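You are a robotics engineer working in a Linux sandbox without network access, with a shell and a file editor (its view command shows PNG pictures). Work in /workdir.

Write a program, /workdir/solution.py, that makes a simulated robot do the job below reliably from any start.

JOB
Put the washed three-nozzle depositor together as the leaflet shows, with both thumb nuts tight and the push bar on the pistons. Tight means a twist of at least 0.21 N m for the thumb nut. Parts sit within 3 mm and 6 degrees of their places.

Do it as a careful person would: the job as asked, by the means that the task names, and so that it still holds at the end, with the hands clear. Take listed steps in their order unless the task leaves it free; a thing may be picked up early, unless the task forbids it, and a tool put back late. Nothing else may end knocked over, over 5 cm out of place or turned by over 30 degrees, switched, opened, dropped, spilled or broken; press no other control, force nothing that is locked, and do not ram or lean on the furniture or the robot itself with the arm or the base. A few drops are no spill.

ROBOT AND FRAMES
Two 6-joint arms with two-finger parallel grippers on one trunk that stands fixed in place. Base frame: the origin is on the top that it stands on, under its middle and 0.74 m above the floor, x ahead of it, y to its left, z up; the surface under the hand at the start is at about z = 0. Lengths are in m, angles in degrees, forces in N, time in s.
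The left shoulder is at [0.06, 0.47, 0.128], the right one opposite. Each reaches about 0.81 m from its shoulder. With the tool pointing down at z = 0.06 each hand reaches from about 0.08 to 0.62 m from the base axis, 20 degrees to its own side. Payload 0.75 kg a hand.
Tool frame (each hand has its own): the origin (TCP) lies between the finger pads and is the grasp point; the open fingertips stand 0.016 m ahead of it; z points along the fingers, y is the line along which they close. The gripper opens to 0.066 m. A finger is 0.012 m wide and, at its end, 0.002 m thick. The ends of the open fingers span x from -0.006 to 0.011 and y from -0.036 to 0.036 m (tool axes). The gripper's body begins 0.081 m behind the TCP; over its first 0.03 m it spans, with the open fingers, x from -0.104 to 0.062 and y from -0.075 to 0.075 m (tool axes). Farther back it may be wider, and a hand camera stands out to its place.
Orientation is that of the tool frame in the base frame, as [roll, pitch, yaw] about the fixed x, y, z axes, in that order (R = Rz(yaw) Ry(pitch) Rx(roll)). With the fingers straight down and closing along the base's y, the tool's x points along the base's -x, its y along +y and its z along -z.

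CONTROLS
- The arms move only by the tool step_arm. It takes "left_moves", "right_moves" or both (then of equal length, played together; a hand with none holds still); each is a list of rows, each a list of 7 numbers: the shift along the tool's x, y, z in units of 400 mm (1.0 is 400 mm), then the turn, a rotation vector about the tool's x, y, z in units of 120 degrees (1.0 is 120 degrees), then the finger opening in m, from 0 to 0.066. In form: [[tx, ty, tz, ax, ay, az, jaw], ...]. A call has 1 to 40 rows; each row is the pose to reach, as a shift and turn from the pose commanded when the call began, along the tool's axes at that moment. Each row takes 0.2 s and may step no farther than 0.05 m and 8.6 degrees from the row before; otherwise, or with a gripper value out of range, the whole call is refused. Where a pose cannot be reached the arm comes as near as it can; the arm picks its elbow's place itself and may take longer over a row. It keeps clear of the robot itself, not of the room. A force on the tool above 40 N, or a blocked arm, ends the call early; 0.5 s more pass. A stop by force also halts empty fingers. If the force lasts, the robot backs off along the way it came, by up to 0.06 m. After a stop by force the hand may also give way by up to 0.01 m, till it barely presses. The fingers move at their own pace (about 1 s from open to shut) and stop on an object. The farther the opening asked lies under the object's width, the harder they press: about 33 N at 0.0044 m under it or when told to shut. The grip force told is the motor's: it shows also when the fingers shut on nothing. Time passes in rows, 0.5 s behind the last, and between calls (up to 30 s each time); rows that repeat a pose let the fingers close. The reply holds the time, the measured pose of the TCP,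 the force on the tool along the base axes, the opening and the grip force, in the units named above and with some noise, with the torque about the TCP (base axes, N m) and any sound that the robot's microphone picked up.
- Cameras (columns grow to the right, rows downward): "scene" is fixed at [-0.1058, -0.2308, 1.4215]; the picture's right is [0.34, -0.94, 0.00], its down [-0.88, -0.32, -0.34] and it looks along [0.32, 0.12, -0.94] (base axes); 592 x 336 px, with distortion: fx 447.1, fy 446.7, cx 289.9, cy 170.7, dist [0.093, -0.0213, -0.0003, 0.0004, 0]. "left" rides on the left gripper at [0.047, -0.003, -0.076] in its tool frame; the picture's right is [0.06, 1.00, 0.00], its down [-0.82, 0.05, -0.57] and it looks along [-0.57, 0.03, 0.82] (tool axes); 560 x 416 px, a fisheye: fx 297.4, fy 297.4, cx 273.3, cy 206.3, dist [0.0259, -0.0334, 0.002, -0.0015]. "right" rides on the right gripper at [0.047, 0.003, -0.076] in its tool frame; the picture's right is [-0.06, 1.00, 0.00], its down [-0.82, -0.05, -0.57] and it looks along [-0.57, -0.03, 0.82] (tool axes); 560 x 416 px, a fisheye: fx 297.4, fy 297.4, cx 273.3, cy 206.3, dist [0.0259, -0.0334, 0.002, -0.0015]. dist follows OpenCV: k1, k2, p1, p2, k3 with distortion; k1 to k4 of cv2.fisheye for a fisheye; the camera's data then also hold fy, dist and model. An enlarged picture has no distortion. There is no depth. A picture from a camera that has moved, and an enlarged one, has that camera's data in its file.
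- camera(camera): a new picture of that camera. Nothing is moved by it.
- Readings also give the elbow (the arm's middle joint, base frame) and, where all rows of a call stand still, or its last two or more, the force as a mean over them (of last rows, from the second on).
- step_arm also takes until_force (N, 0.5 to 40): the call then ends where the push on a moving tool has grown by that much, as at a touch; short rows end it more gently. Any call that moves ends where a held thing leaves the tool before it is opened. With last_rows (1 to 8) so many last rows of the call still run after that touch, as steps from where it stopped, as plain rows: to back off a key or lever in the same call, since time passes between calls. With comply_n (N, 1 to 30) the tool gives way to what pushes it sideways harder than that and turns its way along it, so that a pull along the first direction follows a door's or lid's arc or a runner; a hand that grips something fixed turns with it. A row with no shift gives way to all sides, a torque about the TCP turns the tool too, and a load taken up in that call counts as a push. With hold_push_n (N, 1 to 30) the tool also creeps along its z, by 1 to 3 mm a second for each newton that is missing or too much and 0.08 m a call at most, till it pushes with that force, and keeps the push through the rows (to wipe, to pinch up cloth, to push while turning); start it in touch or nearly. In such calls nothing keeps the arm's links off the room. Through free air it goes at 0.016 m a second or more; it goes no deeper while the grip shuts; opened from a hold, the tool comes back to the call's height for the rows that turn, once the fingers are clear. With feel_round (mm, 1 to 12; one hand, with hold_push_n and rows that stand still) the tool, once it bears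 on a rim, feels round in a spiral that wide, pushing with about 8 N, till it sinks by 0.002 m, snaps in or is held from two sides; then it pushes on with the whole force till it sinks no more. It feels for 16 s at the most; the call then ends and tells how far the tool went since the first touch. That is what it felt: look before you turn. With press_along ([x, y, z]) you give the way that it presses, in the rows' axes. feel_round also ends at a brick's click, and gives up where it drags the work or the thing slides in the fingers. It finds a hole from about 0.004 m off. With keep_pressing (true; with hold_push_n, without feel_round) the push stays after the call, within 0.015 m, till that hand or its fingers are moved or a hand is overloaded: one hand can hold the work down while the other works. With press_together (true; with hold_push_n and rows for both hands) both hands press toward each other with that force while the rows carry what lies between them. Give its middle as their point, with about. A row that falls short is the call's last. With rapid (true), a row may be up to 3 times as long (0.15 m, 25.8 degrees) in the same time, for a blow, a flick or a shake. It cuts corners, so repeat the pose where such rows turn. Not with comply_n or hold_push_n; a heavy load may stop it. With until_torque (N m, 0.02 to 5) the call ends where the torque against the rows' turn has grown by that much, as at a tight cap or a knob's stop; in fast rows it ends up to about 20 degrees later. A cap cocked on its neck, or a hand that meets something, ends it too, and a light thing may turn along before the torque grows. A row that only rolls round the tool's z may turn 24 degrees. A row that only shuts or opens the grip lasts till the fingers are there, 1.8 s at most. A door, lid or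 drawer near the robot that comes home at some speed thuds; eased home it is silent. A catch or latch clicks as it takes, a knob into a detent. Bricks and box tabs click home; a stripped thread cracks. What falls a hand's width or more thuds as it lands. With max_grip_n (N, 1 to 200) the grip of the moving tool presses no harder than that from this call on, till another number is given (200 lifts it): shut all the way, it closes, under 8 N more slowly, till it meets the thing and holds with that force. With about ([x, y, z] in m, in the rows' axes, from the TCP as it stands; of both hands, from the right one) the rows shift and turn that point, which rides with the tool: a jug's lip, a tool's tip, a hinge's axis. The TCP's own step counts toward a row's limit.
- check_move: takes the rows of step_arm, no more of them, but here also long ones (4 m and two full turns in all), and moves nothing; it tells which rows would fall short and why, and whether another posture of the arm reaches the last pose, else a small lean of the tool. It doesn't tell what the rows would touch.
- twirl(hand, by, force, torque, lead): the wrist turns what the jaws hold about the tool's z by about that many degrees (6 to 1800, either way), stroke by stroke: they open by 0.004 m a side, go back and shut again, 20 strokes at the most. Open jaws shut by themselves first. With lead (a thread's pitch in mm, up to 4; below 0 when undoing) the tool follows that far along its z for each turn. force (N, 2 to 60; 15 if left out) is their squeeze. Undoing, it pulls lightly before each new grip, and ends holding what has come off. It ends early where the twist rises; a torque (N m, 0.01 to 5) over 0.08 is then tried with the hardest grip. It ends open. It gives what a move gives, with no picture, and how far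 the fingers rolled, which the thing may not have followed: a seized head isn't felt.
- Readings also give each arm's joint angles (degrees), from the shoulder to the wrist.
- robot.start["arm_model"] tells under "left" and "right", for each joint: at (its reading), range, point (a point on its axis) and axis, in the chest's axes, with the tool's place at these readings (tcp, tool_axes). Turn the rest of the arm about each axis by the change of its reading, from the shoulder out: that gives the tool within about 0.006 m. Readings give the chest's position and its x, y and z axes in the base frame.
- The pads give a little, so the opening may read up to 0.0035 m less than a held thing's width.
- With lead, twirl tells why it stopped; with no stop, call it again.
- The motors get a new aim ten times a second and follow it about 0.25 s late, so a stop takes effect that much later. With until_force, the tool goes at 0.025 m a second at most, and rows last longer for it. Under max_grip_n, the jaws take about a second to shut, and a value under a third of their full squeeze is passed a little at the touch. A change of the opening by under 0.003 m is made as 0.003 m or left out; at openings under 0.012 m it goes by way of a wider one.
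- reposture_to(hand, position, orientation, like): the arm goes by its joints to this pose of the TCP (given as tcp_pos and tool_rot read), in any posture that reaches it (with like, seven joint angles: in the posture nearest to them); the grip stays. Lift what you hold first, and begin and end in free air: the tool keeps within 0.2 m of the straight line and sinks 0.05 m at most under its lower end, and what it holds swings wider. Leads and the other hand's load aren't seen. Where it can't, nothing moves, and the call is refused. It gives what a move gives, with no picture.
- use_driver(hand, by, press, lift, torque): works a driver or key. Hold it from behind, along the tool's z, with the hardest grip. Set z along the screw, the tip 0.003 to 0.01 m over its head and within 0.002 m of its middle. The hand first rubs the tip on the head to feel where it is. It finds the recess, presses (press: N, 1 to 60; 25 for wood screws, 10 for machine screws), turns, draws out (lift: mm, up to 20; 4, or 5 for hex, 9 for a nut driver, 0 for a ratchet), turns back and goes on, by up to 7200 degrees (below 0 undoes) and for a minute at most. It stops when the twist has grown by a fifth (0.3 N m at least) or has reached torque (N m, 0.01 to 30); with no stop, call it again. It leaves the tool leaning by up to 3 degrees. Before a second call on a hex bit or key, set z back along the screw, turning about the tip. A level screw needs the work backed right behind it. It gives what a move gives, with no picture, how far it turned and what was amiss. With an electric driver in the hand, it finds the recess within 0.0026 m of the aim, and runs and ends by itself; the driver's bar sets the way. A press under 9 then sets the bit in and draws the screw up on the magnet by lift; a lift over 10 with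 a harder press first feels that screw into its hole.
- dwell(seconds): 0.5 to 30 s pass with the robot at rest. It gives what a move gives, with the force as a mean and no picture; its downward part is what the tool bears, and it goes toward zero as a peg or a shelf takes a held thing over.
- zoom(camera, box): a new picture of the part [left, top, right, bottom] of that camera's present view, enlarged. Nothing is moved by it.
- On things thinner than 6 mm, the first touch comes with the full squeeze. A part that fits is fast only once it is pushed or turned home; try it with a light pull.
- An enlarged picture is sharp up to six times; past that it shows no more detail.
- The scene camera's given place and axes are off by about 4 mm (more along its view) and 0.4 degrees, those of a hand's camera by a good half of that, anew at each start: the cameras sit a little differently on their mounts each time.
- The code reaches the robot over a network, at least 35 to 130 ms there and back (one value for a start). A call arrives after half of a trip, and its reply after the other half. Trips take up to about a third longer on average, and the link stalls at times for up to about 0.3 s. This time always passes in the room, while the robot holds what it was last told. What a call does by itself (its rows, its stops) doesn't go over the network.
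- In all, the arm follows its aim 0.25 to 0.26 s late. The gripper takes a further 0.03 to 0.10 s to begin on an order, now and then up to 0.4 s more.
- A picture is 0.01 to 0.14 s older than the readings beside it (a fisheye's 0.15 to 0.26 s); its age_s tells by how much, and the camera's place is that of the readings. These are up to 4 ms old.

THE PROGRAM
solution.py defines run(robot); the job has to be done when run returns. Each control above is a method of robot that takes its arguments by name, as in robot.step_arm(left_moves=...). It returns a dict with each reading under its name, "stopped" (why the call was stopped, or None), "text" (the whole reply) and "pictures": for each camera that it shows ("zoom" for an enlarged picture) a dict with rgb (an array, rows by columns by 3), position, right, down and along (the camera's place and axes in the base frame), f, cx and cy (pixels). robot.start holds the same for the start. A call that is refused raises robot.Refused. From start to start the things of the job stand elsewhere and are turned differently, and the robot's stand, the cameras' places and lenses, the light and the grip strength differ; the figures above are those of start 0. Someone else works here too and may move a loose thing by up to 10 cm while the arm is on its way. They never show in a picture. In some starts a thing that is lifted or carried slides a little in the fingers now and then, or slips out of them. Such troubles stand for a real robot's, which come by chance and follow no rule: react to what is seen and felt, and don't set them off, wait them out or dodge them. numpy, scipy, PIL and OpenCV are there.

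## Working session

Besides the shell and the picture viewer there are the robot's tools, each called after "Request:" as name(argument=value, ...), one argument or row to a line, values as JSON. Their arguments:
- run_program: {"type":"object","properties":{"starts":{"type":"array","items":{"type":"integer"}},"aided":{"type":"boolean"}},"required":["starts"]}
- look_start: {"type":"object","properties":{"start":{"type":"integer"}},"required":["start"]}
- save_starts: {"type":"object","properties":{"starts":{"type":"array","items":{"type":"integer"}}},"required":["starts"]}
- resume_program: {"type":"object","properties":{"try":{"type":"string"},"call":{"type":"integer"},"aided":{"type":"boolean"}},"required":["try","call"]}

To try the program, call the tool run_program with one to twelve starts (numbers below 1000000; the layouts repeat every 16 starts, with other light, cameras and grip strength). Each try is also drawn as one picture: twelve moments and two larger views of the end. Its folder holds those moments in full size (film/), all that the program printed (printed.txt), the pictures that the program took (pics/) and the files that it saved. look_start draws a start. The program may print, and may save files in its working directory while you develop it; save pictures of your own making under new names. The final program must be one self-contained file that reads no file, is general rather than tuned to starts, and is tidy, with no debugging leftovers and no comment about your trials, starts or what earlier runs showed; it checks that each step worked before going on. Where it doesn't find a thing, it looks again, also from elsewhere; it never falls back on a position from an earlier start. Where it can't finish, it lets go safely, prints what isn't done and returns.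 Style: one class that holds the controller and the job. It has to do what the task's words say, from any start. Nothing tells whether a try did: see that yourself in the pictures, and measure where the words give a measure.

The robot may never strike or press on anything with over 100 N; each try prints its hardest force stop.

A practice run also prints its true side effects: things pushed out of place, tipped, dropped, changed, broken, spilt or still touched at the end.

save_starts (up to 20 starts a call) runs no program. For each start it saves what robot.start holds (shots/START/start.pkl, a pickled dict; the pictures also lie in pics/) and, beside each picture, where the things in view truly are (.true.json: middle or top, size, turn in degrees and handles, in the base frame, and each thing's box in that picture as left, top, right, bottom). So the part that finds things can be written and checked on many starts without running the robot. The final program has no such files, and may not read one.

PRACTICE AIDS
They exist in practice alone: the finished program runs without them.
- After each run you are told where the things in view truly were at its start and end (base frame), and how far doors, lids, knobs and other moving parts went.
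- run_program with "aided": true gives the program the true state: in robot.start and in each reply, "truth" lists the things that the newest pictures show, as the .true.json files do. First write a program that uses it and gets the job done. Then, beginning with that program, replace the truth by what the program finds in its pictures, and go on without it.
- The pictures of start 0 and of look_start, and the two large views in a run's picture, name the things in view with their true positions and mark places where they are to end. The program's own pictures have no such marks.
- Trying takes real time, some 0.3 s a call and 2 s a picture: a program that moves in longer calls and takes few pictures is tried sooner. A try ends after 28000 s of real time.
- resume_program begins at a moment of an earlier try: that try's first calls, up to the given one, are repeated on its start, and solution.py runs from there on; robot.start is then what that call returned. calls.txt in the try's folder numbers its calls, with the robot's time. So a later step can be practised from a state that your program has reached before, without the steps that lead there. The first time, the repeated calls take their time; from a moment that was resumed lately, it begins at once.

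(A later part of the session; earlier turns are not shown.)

```bash
cd /workdir && ls && wc -l *.py
```

```text
__pycache__
build.sh
dev
pics
runs
shots
solution.py
start0
tab.py
 1263 solution.py
   11 tab.py
 1274 total
```

```bash
cd /workdir && cat a_geom.py b_parts.py
```

```text
cat: a_geom.py: No such file or directory
cat: b_parts.py: No such file or directory
```

```bash
cd /workdir && cat build.sh && wc -l dev/*.py && cat dev/a_geom.py dev/b_parts.py
```

```text
#!/bin/bash
# build.sh [experiment]: with an argument adds the dev wrapper and dev/x_<name>.py
cd /workdir/dev
cat a_geom.py b_parts.py c_vision.py d_arm.py e_find.py f_grips.py g_core.py h_moves.py i_find.py j_job.py > ../solution.py 2>/dev/null
if [ -n "$1" ]; then cat z_dev.py x_lib.py x_$1.py >> ../solution.py; else cat k_run.py >> ../solution.py; fi
python3 -m py_compile ../solution.py
   205 dev/a_geom.py
   136 dev/b_parts.py
    46 dev/base.py
   208 dev/c_vision.py
    26 dev/cal1.py
    10 dev/cal10.py
    15 dev/cal11.py
    22 dev/cal12.py
    18 dev/cal13.py
    25 dev/cal2.py
    18 dev/cal3.py
    13 dev/cal4.py
    20 dev/cal5.py
    15 dev/cal6.py
    33 dev/cal7.py
    32 dev/cal8.py
    11 dev/cal9.py
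    32 dev/cal_fit.py
   129 dev/cal_shapes.py
   106 dev/d_arm.py
    17 dev/e1.py
    33 dev/e2.py
    37 dev/e3.py
    15 dev/e4.py
    19 dev/e5.py
    26 dev/e6.py
     0 dev/e_find.py
    58 dev/f_grips.py
    20 dev/fing.py
    38 dev/fing2.py
   292 dev/g_core.py
   135 dev/h_moves.py
     0 dev/i_find.py
     0 dev/j_job.py
    34 dev/kin.py
    49 dev/lib.py
    17 dev/sheet.py
     7 dev/t1.py
    11 dev/v.py
    27 dev/x_1.py
    51 dev/x_2.py
    40 dev/x_3.py
    15 dev/x_4.py
    14 dev/x_5.py
    34 dev/x_6.py
    25 dev/x_lib.py
    64 dev/z_dev.py
  2198 total
import functools
import itertools

import cv2
import numpy as np
from scipy.spatial import ConvexHull
from scipy.spatial.transform import Rotation

MM = 0.001
DEG = np.pi / 180
X, Y, Z = np.eye(3)


class Record:
    def __init__(self, **fields):
        self.__dict__.update(fields)


# ---------------------------------------------------------------- poses

def unit(v):
    v = np.asarray(v, float)
    return v / np.maximum(np.linalg.norm(v, axis=-1, keepdims=True), 1e-12)


def turn(vector):
    return cv2.Rodrigues(np.asarray(vector, float))[0]


def turn_vector(R):
    return Rotation.from_matrix(R).as_rotvec()


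def pose(p=(0, 0, 0), R=np.eye(3)):
    T = np.eye(4)
    T[:3, :3], T[:3, 3] = R, p
    return T


def inverse(T):
    return pose(-T[:3, :3].T @ T[:3, 3], T[:3, :3].T)


def apply(T, points):
    return np.asarray(points, float) @ T[:3, :3].T + T[:3, 3]


def shifted(T, offset):
    return pose(T[:3, 3] + offset, T[:3, :3])


def nudged(T, step):
    """T moved by step[:3] and turned about its own origin by step[3:], both in the outer axes."""
    return pose(T[:3, 3] + step[:3], turn(step[3:]) @ T[:3, :3])


def step_between(A, B):
    """The step with nudged(A, step) == B."""
    return np.r_[B[:3, 3] - A[:3, 3], turn_vector(B[:3, :3] @ A[:3, :3].T)]


def carried(a, b):
    """Takes a body's step about the point a to the same step about the point b."""
    rates = np.eye(6)
    rates[:3, 3:] = np.cross(np.eye(3), b - a).T
    return rates


def swing(a, b):
    """The shortest rotation that takes direction a to direction b."""
    axis = np.cross(a, b)
    if np.linalg.norm(axis) < 1e-9:
        axis = 1e-9 * unit(np.cross(a, X if abs(a[0]) < 0.9 else Y))
    return turn(unit(axis) * np.arctan2(np.linalg.norm(axis), np.dot(a, b)))


def angle(a, b):
    return float(np.arctan2(np.linalg.norm(np.cross(a, b)), np.dot(a, b)))


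def flat_pose(x, y, yaw, z=0.0):
    return pose((x, y, z), turn(Z * yaw))


def yaw_of(T):
    return float(np.arctan2(T[1, 0], T[0, 0]))


# ---------------------------------------------------------------- shapes (drawn in mm)
# A shape is a table of short edge pieces, for fitting to pictures, and a list of convex
# solids, for occlusion and clearance. A row of the table holds the piece's middle, its
# span, the normals of its two faces, the direction out of its ink, the ink, and whether
# it shows as an outline, as a crease or as both.

ANY, RED, BLUE, DARK, WHITE = range(5)
OUTLINE, CREASE = 1, 2


def edge_rows(a, b, n1, n2, out, ink, shows, spacing=2.5):
    count = np.ceil(np.linalg.norm(b - a, axis=1) / spacing - 0.013).astype(int).clip(0)
    i = np.repeat(np.arange(len(a)), count)
    along = (np.arange(len(i)) - (np.cumsum(count) - count)[i] + 0.5) / count[i]
    return np.column_stack([(a[i] + (b - a)[i] * along[:, None]) * MM, (b - a)[i] / count[i, None] * MM,
                            n1[i], n2[i], unit(out[i]), np.full(len(i), ink), np.full(len(i), shows)])


def rounded_rectangle(half_x, half_y, radius, centre=(0, 0)):
    a = np.concatenate([np.linspace(k, k + 1, 7) for k in range(4)]) * np.pi / 2
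    normal = np.column_stack([np.cos(a), np.sin(a)])
    corner = np.repeat([[1, 1], [-1, 1], [-1, -1], [1, -1]], 7, axis=0) * [half_x - radius, half_y - radius]
    return corner + radius * normal + centre, normal


def circle(centre=(0, 0), hole=False, sides=48):
    """An outline of no size: the offsets of a profile round it are radii (negative ones for a hole)."""
    a = np.arange(sides) * 2 * np.pi / sides
    return np.tile(np.asarray(centre, float), (sides, 1)), np.column_stack([np.cos(a), np.sin(a)]) * (-1 if hole else 1)


def sweep(outline, profile, ink=ANY, creases=(), hidden=(), spacing=2.5):
    """Edges of a wall with the profile [(offset, z), ...], from the bottom up, drawn round an outline."""
    points, normal = outline
    profile = np.asarray(profile, float)
    rings = [np.column_stack([points + offset * normal, np.full(len(points), z)]) for offset, z in profile]
    slopes = np.vstack([[1, 0], unit(np.diff(profile, axis=0)), [-1, 0]])
    between = unit(normal + np.roll(normal, -1, axis=0))
    faces = [np.column_stack([dz * between, np.full(len(points), -dr)]) for dr, dz in slopes]
    rows = []
    for k, ring in enumerate(rings):
        convex = slopes[k, 0] * slopes[k + 1, 1] - slopes[k, 1] * slopes[k + 1, 0] > 0
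        piece = (ring, np.roll(ring, -1, axis=0), faces[k], faces[k + 1], faces[k] + faces[k + 1])
        if convex and k not in hidden:
            rows.append(edge_rows(*piece, ink, OUTLINE, spacing))
        if k in creases:
            rows.append(edge_rows(*piece, ANY, CREASE, spacing))
        if k and profile[k, 1] - profile[k - 1, 1] > 2 and np.cross(np.r_[ring[1, :2] - ring[0, :2], 0], faces[k][0])[2] < 0:
            before = np.roll(faces[k], 1, axis=0)
            rows.append(edge_rows(rings[k - 1], ring, before, faces[k], before + faces[k], ink, OUTLINE, spacing))
    return np.vstack(rows)


def painted(radius, z, out, ink, facing=None):
    """The border of a painted band on a cylinder (out: +1 or -1 along z), or of a disc facing up."""
    radial = np.column_stack([circle()[1], np.zeros(48)])
    ring = radial * radius + Z * z
    between = unit(radial + np.roll(radial, -1, axis=0))
    normal = between if facing is None else np.tile(facing, (48, 1))
    away = np.tile(Z * out, (48, 1)) if facing is None else between * out
    return edge_rows(ring, np.roll(ring, -1, axis=0), normal, normal, away, ink, CREASE)


def polyhedron(corners, ink=ANY, shows=OUTLINE, spacing=2.5):
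    corners = np.asarray(corners, float)
    hull = ConvexHull(corners)
    normals = hull.equations[:, :3]
    found = [(*np.delete(hull.simplices[i], k), i, j) for i in range(len(normals))
             for k, j in enumerate(hull.neighbors[i]) if i < j and normals[i] @ normals[j] < 0.9999]
    a, b, i, j = np.array(found).T
    return edge_rows(corners[a], corners[b], normals[i], normals[j], normals[i] + normals[j], ink, shows, spacing)


def solid(corners, holes=(), opaque=True):
    """A convex solid; holes are (x, y, radius) of bores along z."""
    corners = np.asarray(corners, float) * MM
    planes = np.unique(ConvexHull(corners).equations.round(7), axis=0)
    centre = (corners.min(axis=0) + corners.max(axis=0)) / 2
    return Record(planes=planes, corners=corners, holes=np.reshape(holes, (-1, 3)) * MM, opaque=opaque,
                  centre=centre, radius=np.linalg.norm(corners - centre, axis=1).max())


def box(xs, ys, zs):
    return list(itertools.product(xs, ys, zs))


def cone(r0, z0, r1, z1, centre=(0, 0), sides=16):
    ring = circle(sides=sides)[1]
    return np.vstack([np.column_stack([ring * r + centre, np.full(sides, z)]) for r, z in ((r0, z0), (r1, z1))])


def slab(half_x, half_y, radius, z0, z1, centre=(0, 0)):
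    points = rounded_rectangle(half_x, half_y, radius, centre)[0].reshape(4, 7, 2)[:, ::3].reshape(-1, 2)
    return [(x, y, z) for x, y in points for z in (z0, z1)]


def shape(name, edges, solids, round=False, rough=0.12):
    corners = np.vstack([part.corners for part in solids])
    return Record(name=name, edges=np.vstack(edges), solids=solids, round=round, rough=rough * MM, corners=corners, height=corners[:, 2].max())


def joined(form, other, T, edges):
    """A shape with another one set on it, upright, at T, with or without the other's edges."""
    rows = other.edges.copy() if edges else other.edges[:0]
    rows[:, :15] = (rows[:, :15].reshape(-1, 5, 3) @ T[:3, :3].T).reshape(-1, 15)
    rows[:, :3] += T[:3, 3]
    solids = [solid(apply(T, part.corners) / MM, (part.holes + (*T[:2, 3], 0)) / MM) for part in other.solids]
    return shape(form.name, [form.edges, rows], form.solids + solids)


def bevelled(z0, z1, bevel):
    return [(-bevel, z0), (0, z0 + bevel), (0, z1 - bevel), (-bevel, z1)]


def bore(radius, z0, z1, chamfer):
    return [(-radius - chamfer, z0), (-radius, z0 + chamfer), (-radius, z1 - chamfer), (-radius - chamfer, z1)]



# ---------------------------------------------------------------- the parts
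# Each stands on its origin, with z up, as it does in the finished depositor.

SEATS = (-56.0, 0.0, 56.0)
STUDS = (-102.3, 102.3)
DECK, STUD_TOP, BOARD_TOP = 62.0, 171.0, 8.0


def frame_shape():
    holes = [(x, 0, 12.4) for x in SEATS]
    edges = [sweep(rounded_rectangle(116, 28.4, 3.6), bevelled(53, DECK, 0.6))]
    edges += [sweep(circle((x, 0), True, 24), [(-13.3, 53), (-13.3, DECK)], creases=(1,)) for x in SEATS]
    solids = [solid(slab(116, 28.4, 3.6, 53, DECK), holes)]
    for x in STUDS:
        leg = [(x + a, b * half, z) for a in (-5.9, 5.9) for b in (-1, 1) for half, z in ((50, 11), (26.5, 53))]
        edges += [sweep(rounded_rectangle(13.2, 70, 2, (x, 0)), bevelled(0, 11, 1)), polyhedron(leg),
                  sweep(circle((x, 0)), [(4, DECK + 5), (4, STUD_TOP - 1.9), (3, STUD_TOP)], hidden=(0,))]
        solids += [solid(slab(13.2, 70, 2, 0, 11, (x, 0))), solid(leg), solid(cone(4, DECK, 4, STUD_TOP, (x, 0))),
                   solid(cone(7.5, DECK, 7.5, DECK + 5, (x, 0)))]
    return shape("frame", edges, solids)


def plate_shape():
    holes = [(x, 0, 16.2) for x in SEATS] + [(x, 0, 4.9) for x in STUDS]
    edges = [sweep(rounded_rectangle(116, 26, 7.7), bevelled(0, 8, 0.5), RED)]
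    edges += [sweep(circle((x, 0), True, 24), bore(r, 0, 8, 1), RED, creases=(3,)) for x, _, r in holes]
    return shape("clamp plate", edges, [solid(slab(116, 26, 7.7, 0, 8), holes)])


def bar_shape():
    edges = [sweep(rounded_rectangle(82, 14, 10), bevelled(0, 14, 0.8), DARK)]
    edges += [sweep(circle((x, 0), True, 24), bore(4.6, 0, 14, 1.5), DARK, creases=(3,)) for x in SEATS]
    return shape("push bar", edges, [solid(slab(82, 14, 10, 0, 14), [(x, 0, 4.6) for x in SEATS])])


def nozzle_shape():
    edges = [sweep(circle(), [(5.4, 0), (11.6, 30)], hidden=(1,)),
             sweep(circle(), [(15, 30), (15, 40), (13, 44)], creases=(2,)), painted(9, 44, 1, ANY, Z)]
    solids = [solid(cone(15, 30, 15, 40)), solid(cone(15, 40, 13, 44)), solid(cone(5.4, 0, 11.6, 30))]
    return shape("nozzle", edges, solids, round=True)


def barrel_shape():
    edges = [sweep(circle(), [(19.2, 0), (20, 0.8), (20, 79.2), (19.2, 80)]),
             painted(17.4, 0, 1, ANY, -Z), painted(17.4, 80, 1, ANY, Z)]
    for low, high in ((1.8, 6.8), (19.5, 20.5), (39.5, 40.5), (59.5, 60.5), (73.2, 78.2)):
        edges += [painted(20, low, -1, RED), painted(20, high, 1, RED)]
    return shape("barrel", edges, [solid(cone(20, 0, 20, 80), [(0, 0, 15.5)])], round=True)


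def piston_shape():
    edges = [sweep(circle(), [(13, 0), (15, 2.5), (15, 15.2), (13.8, 16.2)]),
             painted(15, 8.3, -1, RED), painted(15, 9.9, 1, RED),
             sweep(circle(), [(7, 16.2), (7, 115)], hidden=(0,)),
             sweep(circle(), [(4, 115), (4, 129.3), (1.5, 133)], hidden=(0,))]
    solids = [solid(cone(15, 0, 15, 16)), solid(cone(7, 16, 7, 115)), solid(cone(4, 115, 3.5, 132))]
    return shape("piston", edges, solids, round=True)


def nut_shape():
    edges = [sweep(circle(), [(13.3, 4.5), (14.6, 5.8), (14.6, 15.7), (13.3, 17)], DARK),
             sweep(circle(), [(8, 0), (8, 5)], DARK, hidden=(1,)),
             sweep(circle(hole=True), [(-4.2, 0), (-4.2, 17)], creases=(1,), hidden=(0, 1))]
    return shape("thumb nut", edges, [solid(cone(15, 5, 15, 17)), solid(cone(8, 0, 8, 5))], round=True, rough=0.45)


RACK = [(x, -12.0) for x in (-61.7, 0, 61.7)]


def left_drainer_shape():
    edges = [sweep(rounded_rectangle(100, 110, 12), bevelled(0, BOARD_TOP, 1), BLUE),
             sweep(rounded_rectangle(95, 21, 2, (0, -12)), bevelled(42, 48, 0.7))]
    solids = [solid(slab(100, 110, 12, 0, BOARD_TOP)), solid(slab(95, 21, 2, 42, 48, (0, -12)), [(x, y, 12.4) for x, y in RACK])]
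    solids += [solid(box((x - 4, x + 4), (-33, 9), (BOARD_TOP, 42))) for x in (-91, 91)]
    solids += [solid(cone(3.5, BOARD_TOP, 3.5, 16, (x, -78))) for x in (-40, 40)]
    for x in (-67, 0, 67):
        edges.append(sweep(circle((x, 68), False, 24), [(14.5, BOARD_TOP), (14.5, 13), (12.5, 16)], hidden=(0,), creases=(2,)))
        solids.append(solid(cone(14.5, BOARD_TOP, 14.5, 16, (x, 68))))
    return shape("barrel drainer", edges, solids)


def right_drainer_shape():
    edges = [sweep(rounded_rectangle(125, 110, 12), bevelled(0, BOARD_TOP, 1), BLUE)]
    solids = [solid(slab(125, 110, 12, 0, BOARD_TOP))]
    for x in (-70, 0, 70):
        edges.append(sweep(circle((x, 72), False, 24), [(19, BOARD_TOP), (19, 18)], hidden=(0,), creases=(1,)))
        solids.append(solid(cone(19, BOARD_TOP, 19, 18, (x, 72)), [(x, 72, 16)]))
    return shape("piston drainer", edges, solids)


def leaflet_shape():
    corners = [(x, y, z) for x in (-210, 210) for y, z in ((-93, 0), (59, 266), (61, 264), (-90, 0))]
    return shape("leaflet", [polyhedron(corners)], [solid(corners + box((-210, 210), (97,), (0,)))])


FRAME, PLATE, BAR = frame_shape(), plate_shape(), bar_shape()
NOZZLE, BARREL, PISTON, NUT = nozzle_shape(), barrel_shape(), piston_shape(), nut_shape()
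LEFT_DRAINER, RIGHT_DRAINER, LEAFLET = left_drainer_shape(), right_drainer_shape(), leaflet_shape()

# The hand, in the tool's axes. A finger's y is counted from its gripping plane.
TIP, PAD_MIDDLE, WIDE_OPEN = 16.0, 3.4, 66.0
FINGER = [box((-1.3, 8.3), (0, 2.2), (TIP,)) + box((-19, 18), (5, 25), (-33,)),
          box((-19, 18), (5, 25), (-33,)) + box((-24, 29), (6, 26), (-46, -58)) + box((-20, 20), (8, 42), (-81,))]
FINGER_OUTLINE = [((8.55, 2.23, TIP), (16.33, 21.51, -25), (1, 1, 1)), ((8.1, 0, TIP), (-1.3, 0, TIP), (0, -1, 1)),
                  ((-1.3, 0, TIP), (-23.6, 6.24, -45), (-1, -1, 0))]


@functools.lru_cache(maxsize=64)
def hand_shape(opening):
    """What a hand's camera sees of its own hand at an opening in mm."""
    edges, solids = [], [solid(box((-22, 22), (-75, 75), (-115, -71)))]
    for side in (-1, 1):
        solids += [solid((np.array(piece) + Y * opening / 2) * (1, side, 1)) for piece in FINGER]
        a, b, out = np.array(FINGER_OUTLINE).transpose(1, 0, 2)
        a, b = (a + 0.1 * (b - a) + Y * opening / 2) * (1, side, 1), (b - 0.1 * (b - a) + Y * opening / 2) * (1, side, 1)
        out = out * (1, side, 1)
        edges.append(edge_rows(a, b, out, -out, out, DARK, OUTLINE, 1.0))
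    return shape("hand", edges, solids)


@functools.lru_cache(maxsize=64)
def hand_balls(opening):
    """Balls that fill the hand at an opening in mm: rows of x, y, z, radius and the gap that each should keep."""
    balls = [(x, y, -93, 14) for x in (-8, 8) for y in (-63, -42, -21, 0, 21, 42, 63)]
    balls += [(x, y, z, 22) for x, z in ((-45, -115), (-80, -117), (-104, -123)) for y in (-6, 6)]
    balls += [(44, 0, -92, 18)] + [(0, 0, z, 35) for z in (-140, -170, -200)]
    for side, depth in itertools.product((-1, 1), (1.1, 4, 8, 13, 20, 28, 38, 49, 62, 74, 88)):
        low_x, high_x, low_y, high_y = (np.interp(depth, (0, 49, 62, 74, 88), bound) for bound in (
            (-1.3, -19, -24, -24, -20), (8.3, 18, 29, 29, 20), (0, 5, 6, 6, 8), (2.2, 25, 26, 26, 34)))
        radius = min((high_y - low_y) / 2, 6)
        balls += [(x, side * (opening / 2 + y), TIP - depth, radius)
                  for x in np.linspace(low_x + radius, high_x - radius, 3) for y in {low_y + radius, high_y - radius}]
    balls = np.unique(np.round(balls, 3), axis=0)
    return np.column_stack([balls, np.interp(TIP - balls[:, 2], (0, 30, 100, 200), (1.5, 2.5, 5, 12))]) * MM
```

```bash
cd /workdir && cat dev/c_vision.py dev/d_arm.py dev/f_grips.py
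```

```text
# ---------------------------------------------------------------- pictures

INKS = np.array([[0, 0, 0], [0.7, -1.4, 0.7], [-0.6, 0, 0.6], [-1 / 3, -1 / 3, -1 / 3], [0.4, 0.2, 0.4]], np.float32)


def view_of(picture):
    """An enlarged (pinhole) picture, brought to a common brightness."""
    rgb = picture["rgb"].astype(np.float32)
    rgb *= 170 / np.clip(np.percentile(rgb[::4, ::4].mean(axis=2), 85), 90, 230)
    return Record(rgb=cv2.GaussianBlur(rgb, (0, 0), 0.8), f=picture["f"], fields={},
                  centre=np.array([picture["cx"], picture["cy"]]) - 0.5, size=np.array(rgb.shape[1::-1]))


def project(view, camera, points):
    local = (points - camera[:3, 3]) @ camera[:3, :3]
    return local[..., :2] / np.maximum(local[..., 2:], 1e-4) * view.f + view.centre, local[..., 2]


def rays(view, camera, pixels):
    pixels = np.asarray(pixels, float)
    return unit(np.concatenate([(pixels - view.centre) / view.f, np.ones_like(pixels[..., :1])], -1)) @ camera[:3, :3].T


def blocked(eye, points, bodies):
    """Which points are hidden from the eye by the solids of these (pose, solids) pairs."""
    hidden = np.zeros(len(points), bool)
    for T, solids in bodies:
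        start = (eye - T[:3, 3]) @ T[:3, :3]
        span = (points - eye) @ T[:3, :3]
        length = np.linalg.norm(span, axis=1)
        way = span / length[:, None]
        for part in solids:
            to_centre = part.centre - start
            near = np.flatnonzero(~hidden & (to_centre @ to_centre - (way @ to_centre).clip(0, length) ** 2 < part.radius ** 2))
            if not (part.opaque and len(near)):
                continue
            rate = way[near] @ part.planes[:, :3].T
            rate[np.abs(rate) < 1e-9] = 1e-9
            at = -(part.planes[:, :3] @ start + part.planes[:, 3] + 0.3 * MM) / rate
            enter = np.where(rate < 0, at, 0).max(axis=1)
            leave = np.minimum(np.where(rate > 0, at, 9).min(axis=1), length[near] - 2 * MM)
            hit = enter < leave
            for x, y, radius in part.holes:
                hit &= np.maximum(*(np.linalg.norm(start[:2] + way[near, :2] * t[:, None] - (x, y), axis=1)
                                    for t in (enter, leave))) > radius + 0.3 * MM
            hidden[near[hit]] = True
    return hidden


def visible_edges(view, camera, T, edges, bodies, pitch=5.0, most=420):
    """The rows of an edge table that show in the view, thinned out, and a weight for each."""
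    sight = unit((camera[:3, 3] - T[:3, 3]) @ T[:3, :3] - edges[:, :3])
    f1, f2 = (sight * edges[:, 6:9]).sum(axis=1), (sight * edges[:, 9:12]).sum(axis=1)
    shows = edges[:, 16].astype(int)
    index = np.flatnonzero((f1 * f2 < 0) & (shows & OUTLINE > 0) | (np.minimum(f1, f2) > 0.1) & (shows & CREASE > 0))
    points = apply(T, edges[index, :3])
    at, depth = project(view, camera, points)
    keep = (depth > 0.01) & (at > 3).all(axis=1) & (at < view.size - 4).all(axis=1)
    keep[keep] = ~blocked(camera[:3, 3], points[keep], bodies)
    index, at = index[keep], at[keep]
    length = np.linalg.norm(project(view, camera, apply(T, edges[index, :3] + edges[index, 3:6]))[0] - at, axis=1)
    share = np.minimum(length / max(pitch, length.sum() / most), 1)
    index = index[np.diff(np.floor(np.cumsum(share) + 0.5), prepend=0) > 0]
    return index


def edge_normals(view, camera, T, rows):
    """Places, pixels and outward normals in the picture of edge rows."""
    points = apply(T, rows[:, :3])
    at = project(view, camera, points)[0]
    along = unit(project(view, camera, points + 0.01 * rows[:, 3:6] @ T[:3, :3].T)[0] - at)
    out = project(view, camera, points + 0.1 * MM * rows[:, 12:15] @ T[:3, :3].T)[0] - at
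    normal = along[:, ::-1] * [1, -1]
    return points, at, normal * np.where((normal * out).sum(axis=1) < 0, -1, 1)[:, None]


def direction_fields(view, blur):
    """For each ink, at half size: where edges run which way, as cosine and sine of twice the angle."""
    if 0 not in view.fields:
        gx, gy = (cv2.Sobel(view.rgb, cv2.CV_32F, *order, scale=1 / 8) for order in ((1, 0), (0, 1)))
        layers = []
        for ink, mix in enumerate(INKS):
            if ink in (RED, BLUE):
                x, y = gx @ mix, gy @ mix
                xx, xy, yy = x * x, x * y, y * y
            else:
                if ink != ANY:
                    layers.append(layers[ANY])
                    continue
                mean = np.full(3, 1 / 3, np.float32)
                xx, xy, yy = (gx * gx) @ mean, (gx * gy) @ mean, (gy * gy) @ mean
            norm = xx + yy + 30
            layers.append(cv2.resize(np.dstack([(xx - yy) / norm, 2 * xy / norm]), None, fx=0.5, fy=0.5, interpolation=cv2.INTER_AREA))
        view.fields[0] = layers
    if blur not in view.fields:
        padded = [cv2.copyMakeBorder(cv2.GaussianBlur(layer, (0, 0), blur / 2), 1, 1, 1, 1, cv2.BORDER_CONSTANT, value=0)
                  for layer in view.fields[0]]
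        view.fields[blur] = np.stack(padded) * np.float32(np.hypot(1, blur / 2))
    return view.fields[blur]


def edge_agreement(view, pixels, normal, ink, blur):
    """How well edges of the picture lie at the pixels (..., n, 2) and across the normals."""
    fields = direction_fields(view, blur)
    rows, columns = fields.shape[1:3]
    u = np.clip(pixels[..., 0] * 0.5 + 1.25, 0, columns - 1).astype(np.int32)
    v = np.clip(pixels[..., 1] * 0.5 + 1.25, 0, rows - 1).astype(np.int32)
    found = fields.reshape(-1, 2).view(np.complex64)[:, 0].take((ink * rows + v) * columns + u)
    nx, ny = normal[..., 0].astype(np.float32), normal[..., 1].astype(np.float32)
    return found.real * (nx * nx - ny * ny) + found.imag * (2 * nx * ny)


def edge_profiles(view, at, normal, ink, reach):
    """Strength of an edge of the right ink at each step along the normals, and its exact place where it peaks."""
    steps = np.arange(-reach - 2, reach + 3, dtype=np.float32)
    line = at[:, None] + normal[:, None] * steps[:, None]
    along = normal[:, None, ::-1] * [1, -1]
    colour = sum(cv2.remap(view.rgb, (line + k * along).astype(np.float32), None, cv2.INTER_LINEAR,
                           borderMode=cv2.BORDER_REPLICATE) for k in (-1.5, 0, 1.5)) / 3
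    change = (colour[:, 2:] - colour[:, :-2]) / 2
    strength = np.where((ink == ANY)[:, None], np.sqrt((change ** 2).mean(axis=2)),
                        -np.einsum("nsc,nc->ns", change, INKS[ink]))
    before, here, after = strength[:, :-2], strength[:, 1:-1], strength[:, 2:]
    peak = (here > before) & (here >= after) & (here > 1.2)
    place = steps[2:-2] + np.where(peak, 0.5 * (before - after) / np.minimum(before - 2 * here + after, -1e-6), 0)
    return np.where(peak, here ** 2 / (here ** 2 + 16), 0), place



def pixel_rates(view, camera, origin, points):
    """How the pixels of points move (n, 2, 6) with a step of the body that carries them."""
    local = (points - camera[:3, 3]) @ camera[:3, :3]
    slope = local[:, :2] / local[:, 2:]
    shift = (camera[:3, :2].T - slope[:, :, None] * camera[:3, 2]) * (view.f / local[:, 2, None, None])
    return np.concatenate([shift, np.cross((points - origin)[:, None], shift)], axis=2)


def root_of(covariance):
    values, vectors = np.linalg.eigh(covariance)
    return vectors * np.sqrt(values.clip(1e-14))


def searched(view, camera, T, rows, root, rng):
    """The likeliest pose round T, as a step in units of the root of its covariance."""
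    points, at, normal = edge_normals(view, camera, T, rows)
    rates = (pixel_rates(view, camera, T[:3, 3], points) @ root).astype(np.float32)
    across = np.einsum("na,nak->nk", normal, rates)
    stiffness = across.T @ across / len(rows)
    spread = np.sqrt(np.trace(stiffness))
    if spread < 1.2:
        return np.zeros(6)
    at, ink = at.astype(np.float32), rows[:, 15].astype(np.int32)
    blurs = [blur for blur in (10, 10, 5, 5) if blur < 0.8 * spread] + [2.5, 2.5]
    tries = rng.normal(size=(int(np.clip(spread * 150, 500, 5000)), 6)) * 1.2
    for blur in blurs:
        pixels = at + (tries.astype(np.float32) @ rates.reshape(-1, 6).T).reshape(len(tries), -1, 2)
        score = edge_agreement(view, pixels, normal, ink, blur).mean(axis=1) - 0.004 * (tries ** 2).sum(axis=1)
        best = tries[np.argsort(-score)[:int(6 * blur)]]
        scatter = root_of(np.linalg.inv(stiffness / (0.4 * blur) ** 2 + 4 * np.eye(6)))
        children = np.repeat(best, 24, axis=0)
        tries = np.vstack([best, children + rng.normal(size=children.shape) @ scatter.T])
    return best[0]


def fit(view, camera, guess, covariance, form, bodies, rng):
    """The pose of a shape in a view, from a guess of that covariance; None if too little of it shows."""
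    def shown(T, most):
        return form.edges[visible_edges(view, camera, T, form.edges, bodies + [(T, form.solids)], most=most)]

    rows = shown(guess, 140)
    if len(rows) < 10:
        return None
    root = root_of(covariance)
    step = searched(view, camera, guess, rows, root, rng)
    for reach, sigma, anew in ((6, 3.0, True), (4, 2.0, False), (3, 1.2, True), (3, 1.0, False), (3, 0.9, False)):
        T = nudged(guess, root @ step)
        rows = shown(T, 400) if anew else rows
        if len(rows) < 10:
            return None
        points, at, normal = edge_normals(view, camera, T, rows)
        rough = form.rough * view.f / np.median(project(view, camera, points)[1])
        reach, sigma = reach + int(2 * rough), np.hypot(sigma, rough)
        strength, place = edge_profiles(view, at, normal, rows[:, 15].astype(int), reach)
        weights = strength * np.exp(-0.5 * (place / sigma) ** 2)
        weight, miss = weights.max(axis=1), place[np.arange(len(rows)), weights.argmax(axis=1)]
        rates = np.einsum("na,nak->nk", normal, pixel_rates(view, camera, T[:3, 3], points))
        weighed = rates.T * weight / (2 * sigma ** 2)
        information, pull = weighed @ rates, weighed @ miss
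        step = step + np.linalg.solve(root.T @ information @ root + np.eye(6), root.T @ pull - step)
    return Record(pose=nudged(guess, root @ step), seen_at=T, information=information, pull=pull,
                  support=weight.mean(), count=len(rows), surprise=np.linalg.norm(step))


def camera_pose(picture):
    u, _, vt = np.linalg.svd(np.column_stack([picture["right"], picture["down"], picture["along"]]))
    return pose(picture["position"], u @ vt)


def zoom_box(lens, middle, half):
    """A strip of a fisheye picture whose enlargement, a square as wide as the strip, is that window of slopes."""
    ends = np.array([middle - (half, 0), middle + (half, 0)])
    radius = np.maximum(np.linalg.norm(ends, axis=1, keepdims=True), 1e-6)
    pixels = ends / radius * np.arctan(radius) * lens["f"] + (lens["cx"], lens["cy"])
    height, width = lens["rgb"].shape[:2]
    row = np.clip(pixels[:, 1].mean(), 12, height - 12)
    left = np.clip(pixels[0, 0], 0, width - 100)
    return [int(left), int(row - 12), int(np.clip(pixels[1, 0], left + 100, width)), int(row + 12)]


# ---------------------------------------------------------------- the arms
# Joints: waist, shoulder, elbow, forearm roll, wrist pitch, wrist roll. These functions take arrays of any shape.

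UPPER_ARM, FOREARM, WRIST_TO_TOOL, KINK = 0.3059, 0.30, 0.20, 11.31 * DEG
LOWEST = np.array([-150, -95, 23, -168, 12, -170]) * DEG
HIGHEST = np.array([150, 66, 150, 168, 121, 170]) * DEG
TOOL_AXES = np.array([[0.0, 0, 1], [0, 1, 0], [-1, 0, 0]])
DOWN = np.diag([-1.0, 1, -1])
NO_MOVE = np.array([0.04, 0.08, 0.08, 0.1, 0.1, 0.15]) * DEG


def about(axis, angles):
    angles = np.asarray(angles, float)[..., None, None]
    cross = np.cross(np.eye(3), axis)
    return np.eye(3) + np.sin(angles) * cross + (1 - np.cos(angles)) * (cross @ cross)


def poses(p, R):
    T = np.zeros(np.broadcast_shapes(np.shape(p)[:-1], R.shape[:-2]) + (4, 4))
    T[..., :3, :3], T[..., :3, 3], T[..., 3, 3] = R, p, 1
    return T


def linkage(shoulder, q):
    """The tool's pose, the elbow, the wrist and the joints' axes."""
    waist = about(Z, q[..., 0])
    elbow = shoulder + (waist @ about(Y, q[..., 1] + KINK))[..., 2] * UPPER_ARM
    forearm = waist @ about(Y, q[..., 1] + q[..., 2] - np.pi / 2) @ about(X, q[..., 3])
    wrist = elbow + forearm[..., 0] * FOREARM
    R = forearm @ about(Y, q[..., 4]) @ about(X, q[..., 5]) @ TOOL_AXES
    axes = np.stack([waist[..., 2], waist[..., 1], waist[..., 1], forearm[..., 0], forearm[..., 1], R[..., 2]], axis=-2)
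    return Record(tool=poses(wrist + R[..., 2] * WRIST_TO_TOOL, R), elbow=elbow, wrist=wrist, axes=axes)


def joints_for(shoulder, T):
    """The joints that put the tool at T; beyond its reach the arm comes out straight, which is past its limits."""
    x, y, z = np.moveaxis(T[..., :3, 3] - T[..., :3, 2] * WRIST_TO_TOOL - shoulder, -1, 0)
    bend = np.arccos(np.clip((x * x + y * y + z * z - UPPER_ARM ** 2 - FOREARM ** 2) / (2 * UPPER_ARM * FOREARM), -1, 1))
    waist, elbow = np.arctan2(y, x), bend + KINK
    lean = np.arctan2(np.hypot(x, y), z) - np.arctan2(FOREARM * np.sin(bend), UPPER_ARM + FOREARM * np.cos(bend)) - KINK
    M = about(Y, np.pi / 2 - lean - elbow) @ about(Z, -waist) @ T[..., :3, :3] @ TOOL_AXES.T
    return np.stack([waist, lean, elbow, np.arctan2(M[..., 1, 0], -M[..., 2, 0]), np.arccos(M[..., 0, 0].clip(-1, 1)),
                     np.arctan2(M[..., 0, 1], M[..., 0, 2])], axis=-1)


def gravity_torques(shoulder, arm):
    """What the arm's weight puts on each joint, in N m."""
    hand = arm.tool[..., :3, 3] - 0.1 * arm.tool[..., :3, 2] - 0.02 * arm.tool[..., :3, 0]
    upper, fore = 0.7 * arm.elbow + 0.3 * shoulder, 0.4 * arm.elbow + 0.6 * arm.wrist
    at_wrist = 0.9 * (hand - arm.wrist)
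    at_elbow = 0.9 * (hand - arm.elbow) + 0.75 * (fore - arm.elbow)
    at_shoulder = 0.9 * (hand - shoulder) + 0.75 * (fore - shoulder) + 0.8 * (upper - shoulder)
    moments = np.stack([at_shoulder, at_shoulder, at_elbow, at_wrist, at_wrist, at_wrist], axis=-2)
    return (np.cross(moments, -9.8 * Z) * arm.axes).sum(axis=-1)


def friction_lag(shoulder, q):
    """How far each joint stays behind its command."""
    load = abs(gravity_torques(shoulder, linkage(shoulder, q))[1])
    return np.array([0.1, 0.42 + 0.08 * load, 0.42, 0.18, 0.24, 0.16]) * DEG


def strain(q):
    """A cost for postures near the joints' limits; infinite beyond them."""
    room = np.minimum(q - LOWEST, HIGHEST - q)
    cost = ((1 - room / (np.array([10, 10, 22, 50, 16, 20]) * DEG)).clip(0) ** 2).sum(axis=-1)
    return np.where(room.min(axis=-1) < 0, np.inf, cost + 0.1 * q[..., 3] ** 2 + 0.02 * q[..., 5] ** 2)


def body_balls(shoulder, q, balls):
    """The balls of a hand, given in its tool's axes, and of its forearm, placed in the world."""
    arm = linkage(shoulder, q)
    centres = balls[:, :3] @ np.swapaxes(arm.tool[..., :3, :3], -1, -2) + arm.tool[..., None, :3, 3]
    along = np.linspace(0.15, 1, 6)[:, None]
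    forearm = arm.wrist[..., None, :] * (1 - along) + arm.elbow[..., None, :] * along
    return np.concatenate([centres, forearm], axis=-2), np.vstack([balls[:, 3:], np.tile([0.035, 0.015], (6, 1))])


def gaps(points, T, form, within):
    """Distances from points to a shape, good where they are less than within."""
    local = (points.reshape(-1, 3) - T[:3, 3]) @ T[:3, :3]
    distance = np.full(len(local), 1.0)
    near = np.flatnonzero(((local > form.corners.min(axis=0) - within) & (local < form.corners.max(axis=0) + within)).all(axis=1))
    for part in form.solids if len(near) else ():
        distance[near] = np.minimum(distance[near], (part.planes[:, :3] @ local[near].T + part.planes[:, 3:]).max(axis=0))
    return distance.reshape(points.shape[:-1])


def rows_needed(shoulder, a, b, shift, rotation):
    """Into how many steps the way between two postures must be cut to keep each under a shift and a rotation."""
    tools = linkage(shoulder, np.linspace(a, b, 5)).tool
    steps = np.array([step_between(A, B) for A, B in zip(tools, tools[1:])])
    return 1 + int(4 * max(np.linalg.norm(steps[:, :3], axis=1).max() / shift, np.linalg.norm(steps[:, 3:], axis=1).max() / rotation))


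def rows_between(shoulder, a, b):
    return list(np.linspace(a, b, 1 + rows_needed(shoulder, a, b, 0.048, 8.4 * DEG))[1:])


def eased(a, b, shoulder):
    """Postures from a to b that slow down toward the end, where the arm would else cut the corner."""
    count = rows_needed(shoulder, a, b, 0.04, 7.6 * DEG)
    steps = np.r_[0.5, np.ones(count - 1), 0.4, 0.1]
    return [a + (b - a) * share for share in np.cumsum(steps) / steps.sum()]


# ---------------------------------------------------------------- ways to hold the parts

def grips_for(width, opening, top, pinches, tilts, offset=PAD_MIDDLE):
    """Grips across a part's y. A pinch is (x, z) on the part, how deep it lies in the fingers, and a cost."""
    grips = []
    for (x, z, depth, cost), tilt in itertools.product(pinches, np.radians(tilts)):
        R = turn(Y * tilt) @ DOWN
        tool = pose((np.array([x, 0, z]) - R @ (offset, 0, TIP - depth)) * MM, R)
        back = depth + (top - z) * np.cos(tilt) + 0.5 * width * abs(np.sin(tilt)) + 10
        grips.append(Record(number=len(grips), tool=tool, pinch=np.array([offset, 0, TIP - depth]) * MM, back=back * MM,
                            width=width * MM, opening=opening * MM, cost=cost + 0.8 * tilt ** 2 - 0.1 * tilt))
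    return grips


def balls_of(form):
    """Balls that stand for a carried part: its solids' middles and rims."""
    points = form.edges[:, :3]
    points = points[np.unique((points / 0.012).round(), axis=0, return_index=True)[1]]
    return np.column_stack([points, np.full(len(points), 2 * MM), np.full(len(points), 2 * MM)])


GRIPS = {
    "frame": grips_for(57, 66, 62, [(x, 56, 8, abs(x) / 100) for x in (-28, -14, 0, 14, 28)], (-30, -15, 0, 15, 30)),
    "nozzle": grips_for(30, 46, 44, [(0, 36, 4, 0), (0, 38, 3, 0.3)], range(-75, 76, 15)),
    "barrel": grips_for(40, 58, 80, [(0, 64, 8, 0), (0, 48, 7, 0.2)], range(-90, 91, 15)),
    "clamp plate": grips_for(52, 66, 8, [(0, 4, 7, 0)], range(-40, 41, 10)),
    "thumb nut": grips_for(30, 46, 17, [(0, 11, 4, 0)], range(-60, 61, 15), offset=0),
    "piston": grips_for(14, 34, 132, [(0, 104, 8, 0), (0, 96, 4, 0.2), (0, 60, 4, 0.4)], range(-90, 91, 15)),
    "push bar": grips_for(28, 48, 14, [(0, 8, 6, 0)], range(-40, 41, 10)),
}
NUT_GRIP, PITCH, THREAD = 22 * MM, 1.25 * MM, 7.5 * MM


def spins_of(form):
    """The turns about its own z that leave a shape as it was."""
    return poses(np.zeros(3), about(Z, np.radians(np.arange(0, 360, 15 if form.round else 180))))


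def spread_of(shift, tilt):
    """A covariance from standard deviations in mm and degrees."""
    return np.diag(np.r_[np.broadcast_to(shift, 3) * MM, np.broadcast_to(tilt, 3) * DEG] ** 2)


def axial_pose(foot, axis):
    """The pose of a round part, with its x in the upright plane through its axis."""
    side = unit(np.cross(Z, axis)) if angle(axis, Z) % np.pi > 1e-3 else Y
    side = unit(side - axis * (side @ axis))
    return pose(foot, np.column_stack([np.cross(side, axis), side, axis]))


def squeezed(form, T, grip):
    """A part's pose in the tool's axes once the fingers have shut on it and drawn it to their middle."""
    pinched = apply(inverse(T), grip.pinch) * (not form.round, 0, 1)
    axis = T[:3, 2] if form.round else T[:3, 1]
    R = swing(axis, unit(axis * (1, 0, 1)) if form.round else Y * np.sign(axis[1])) @ T[:3, :3]
    return pose(apply(T, pinched) * (1, 0, 1) - R @ pinched, R)
```

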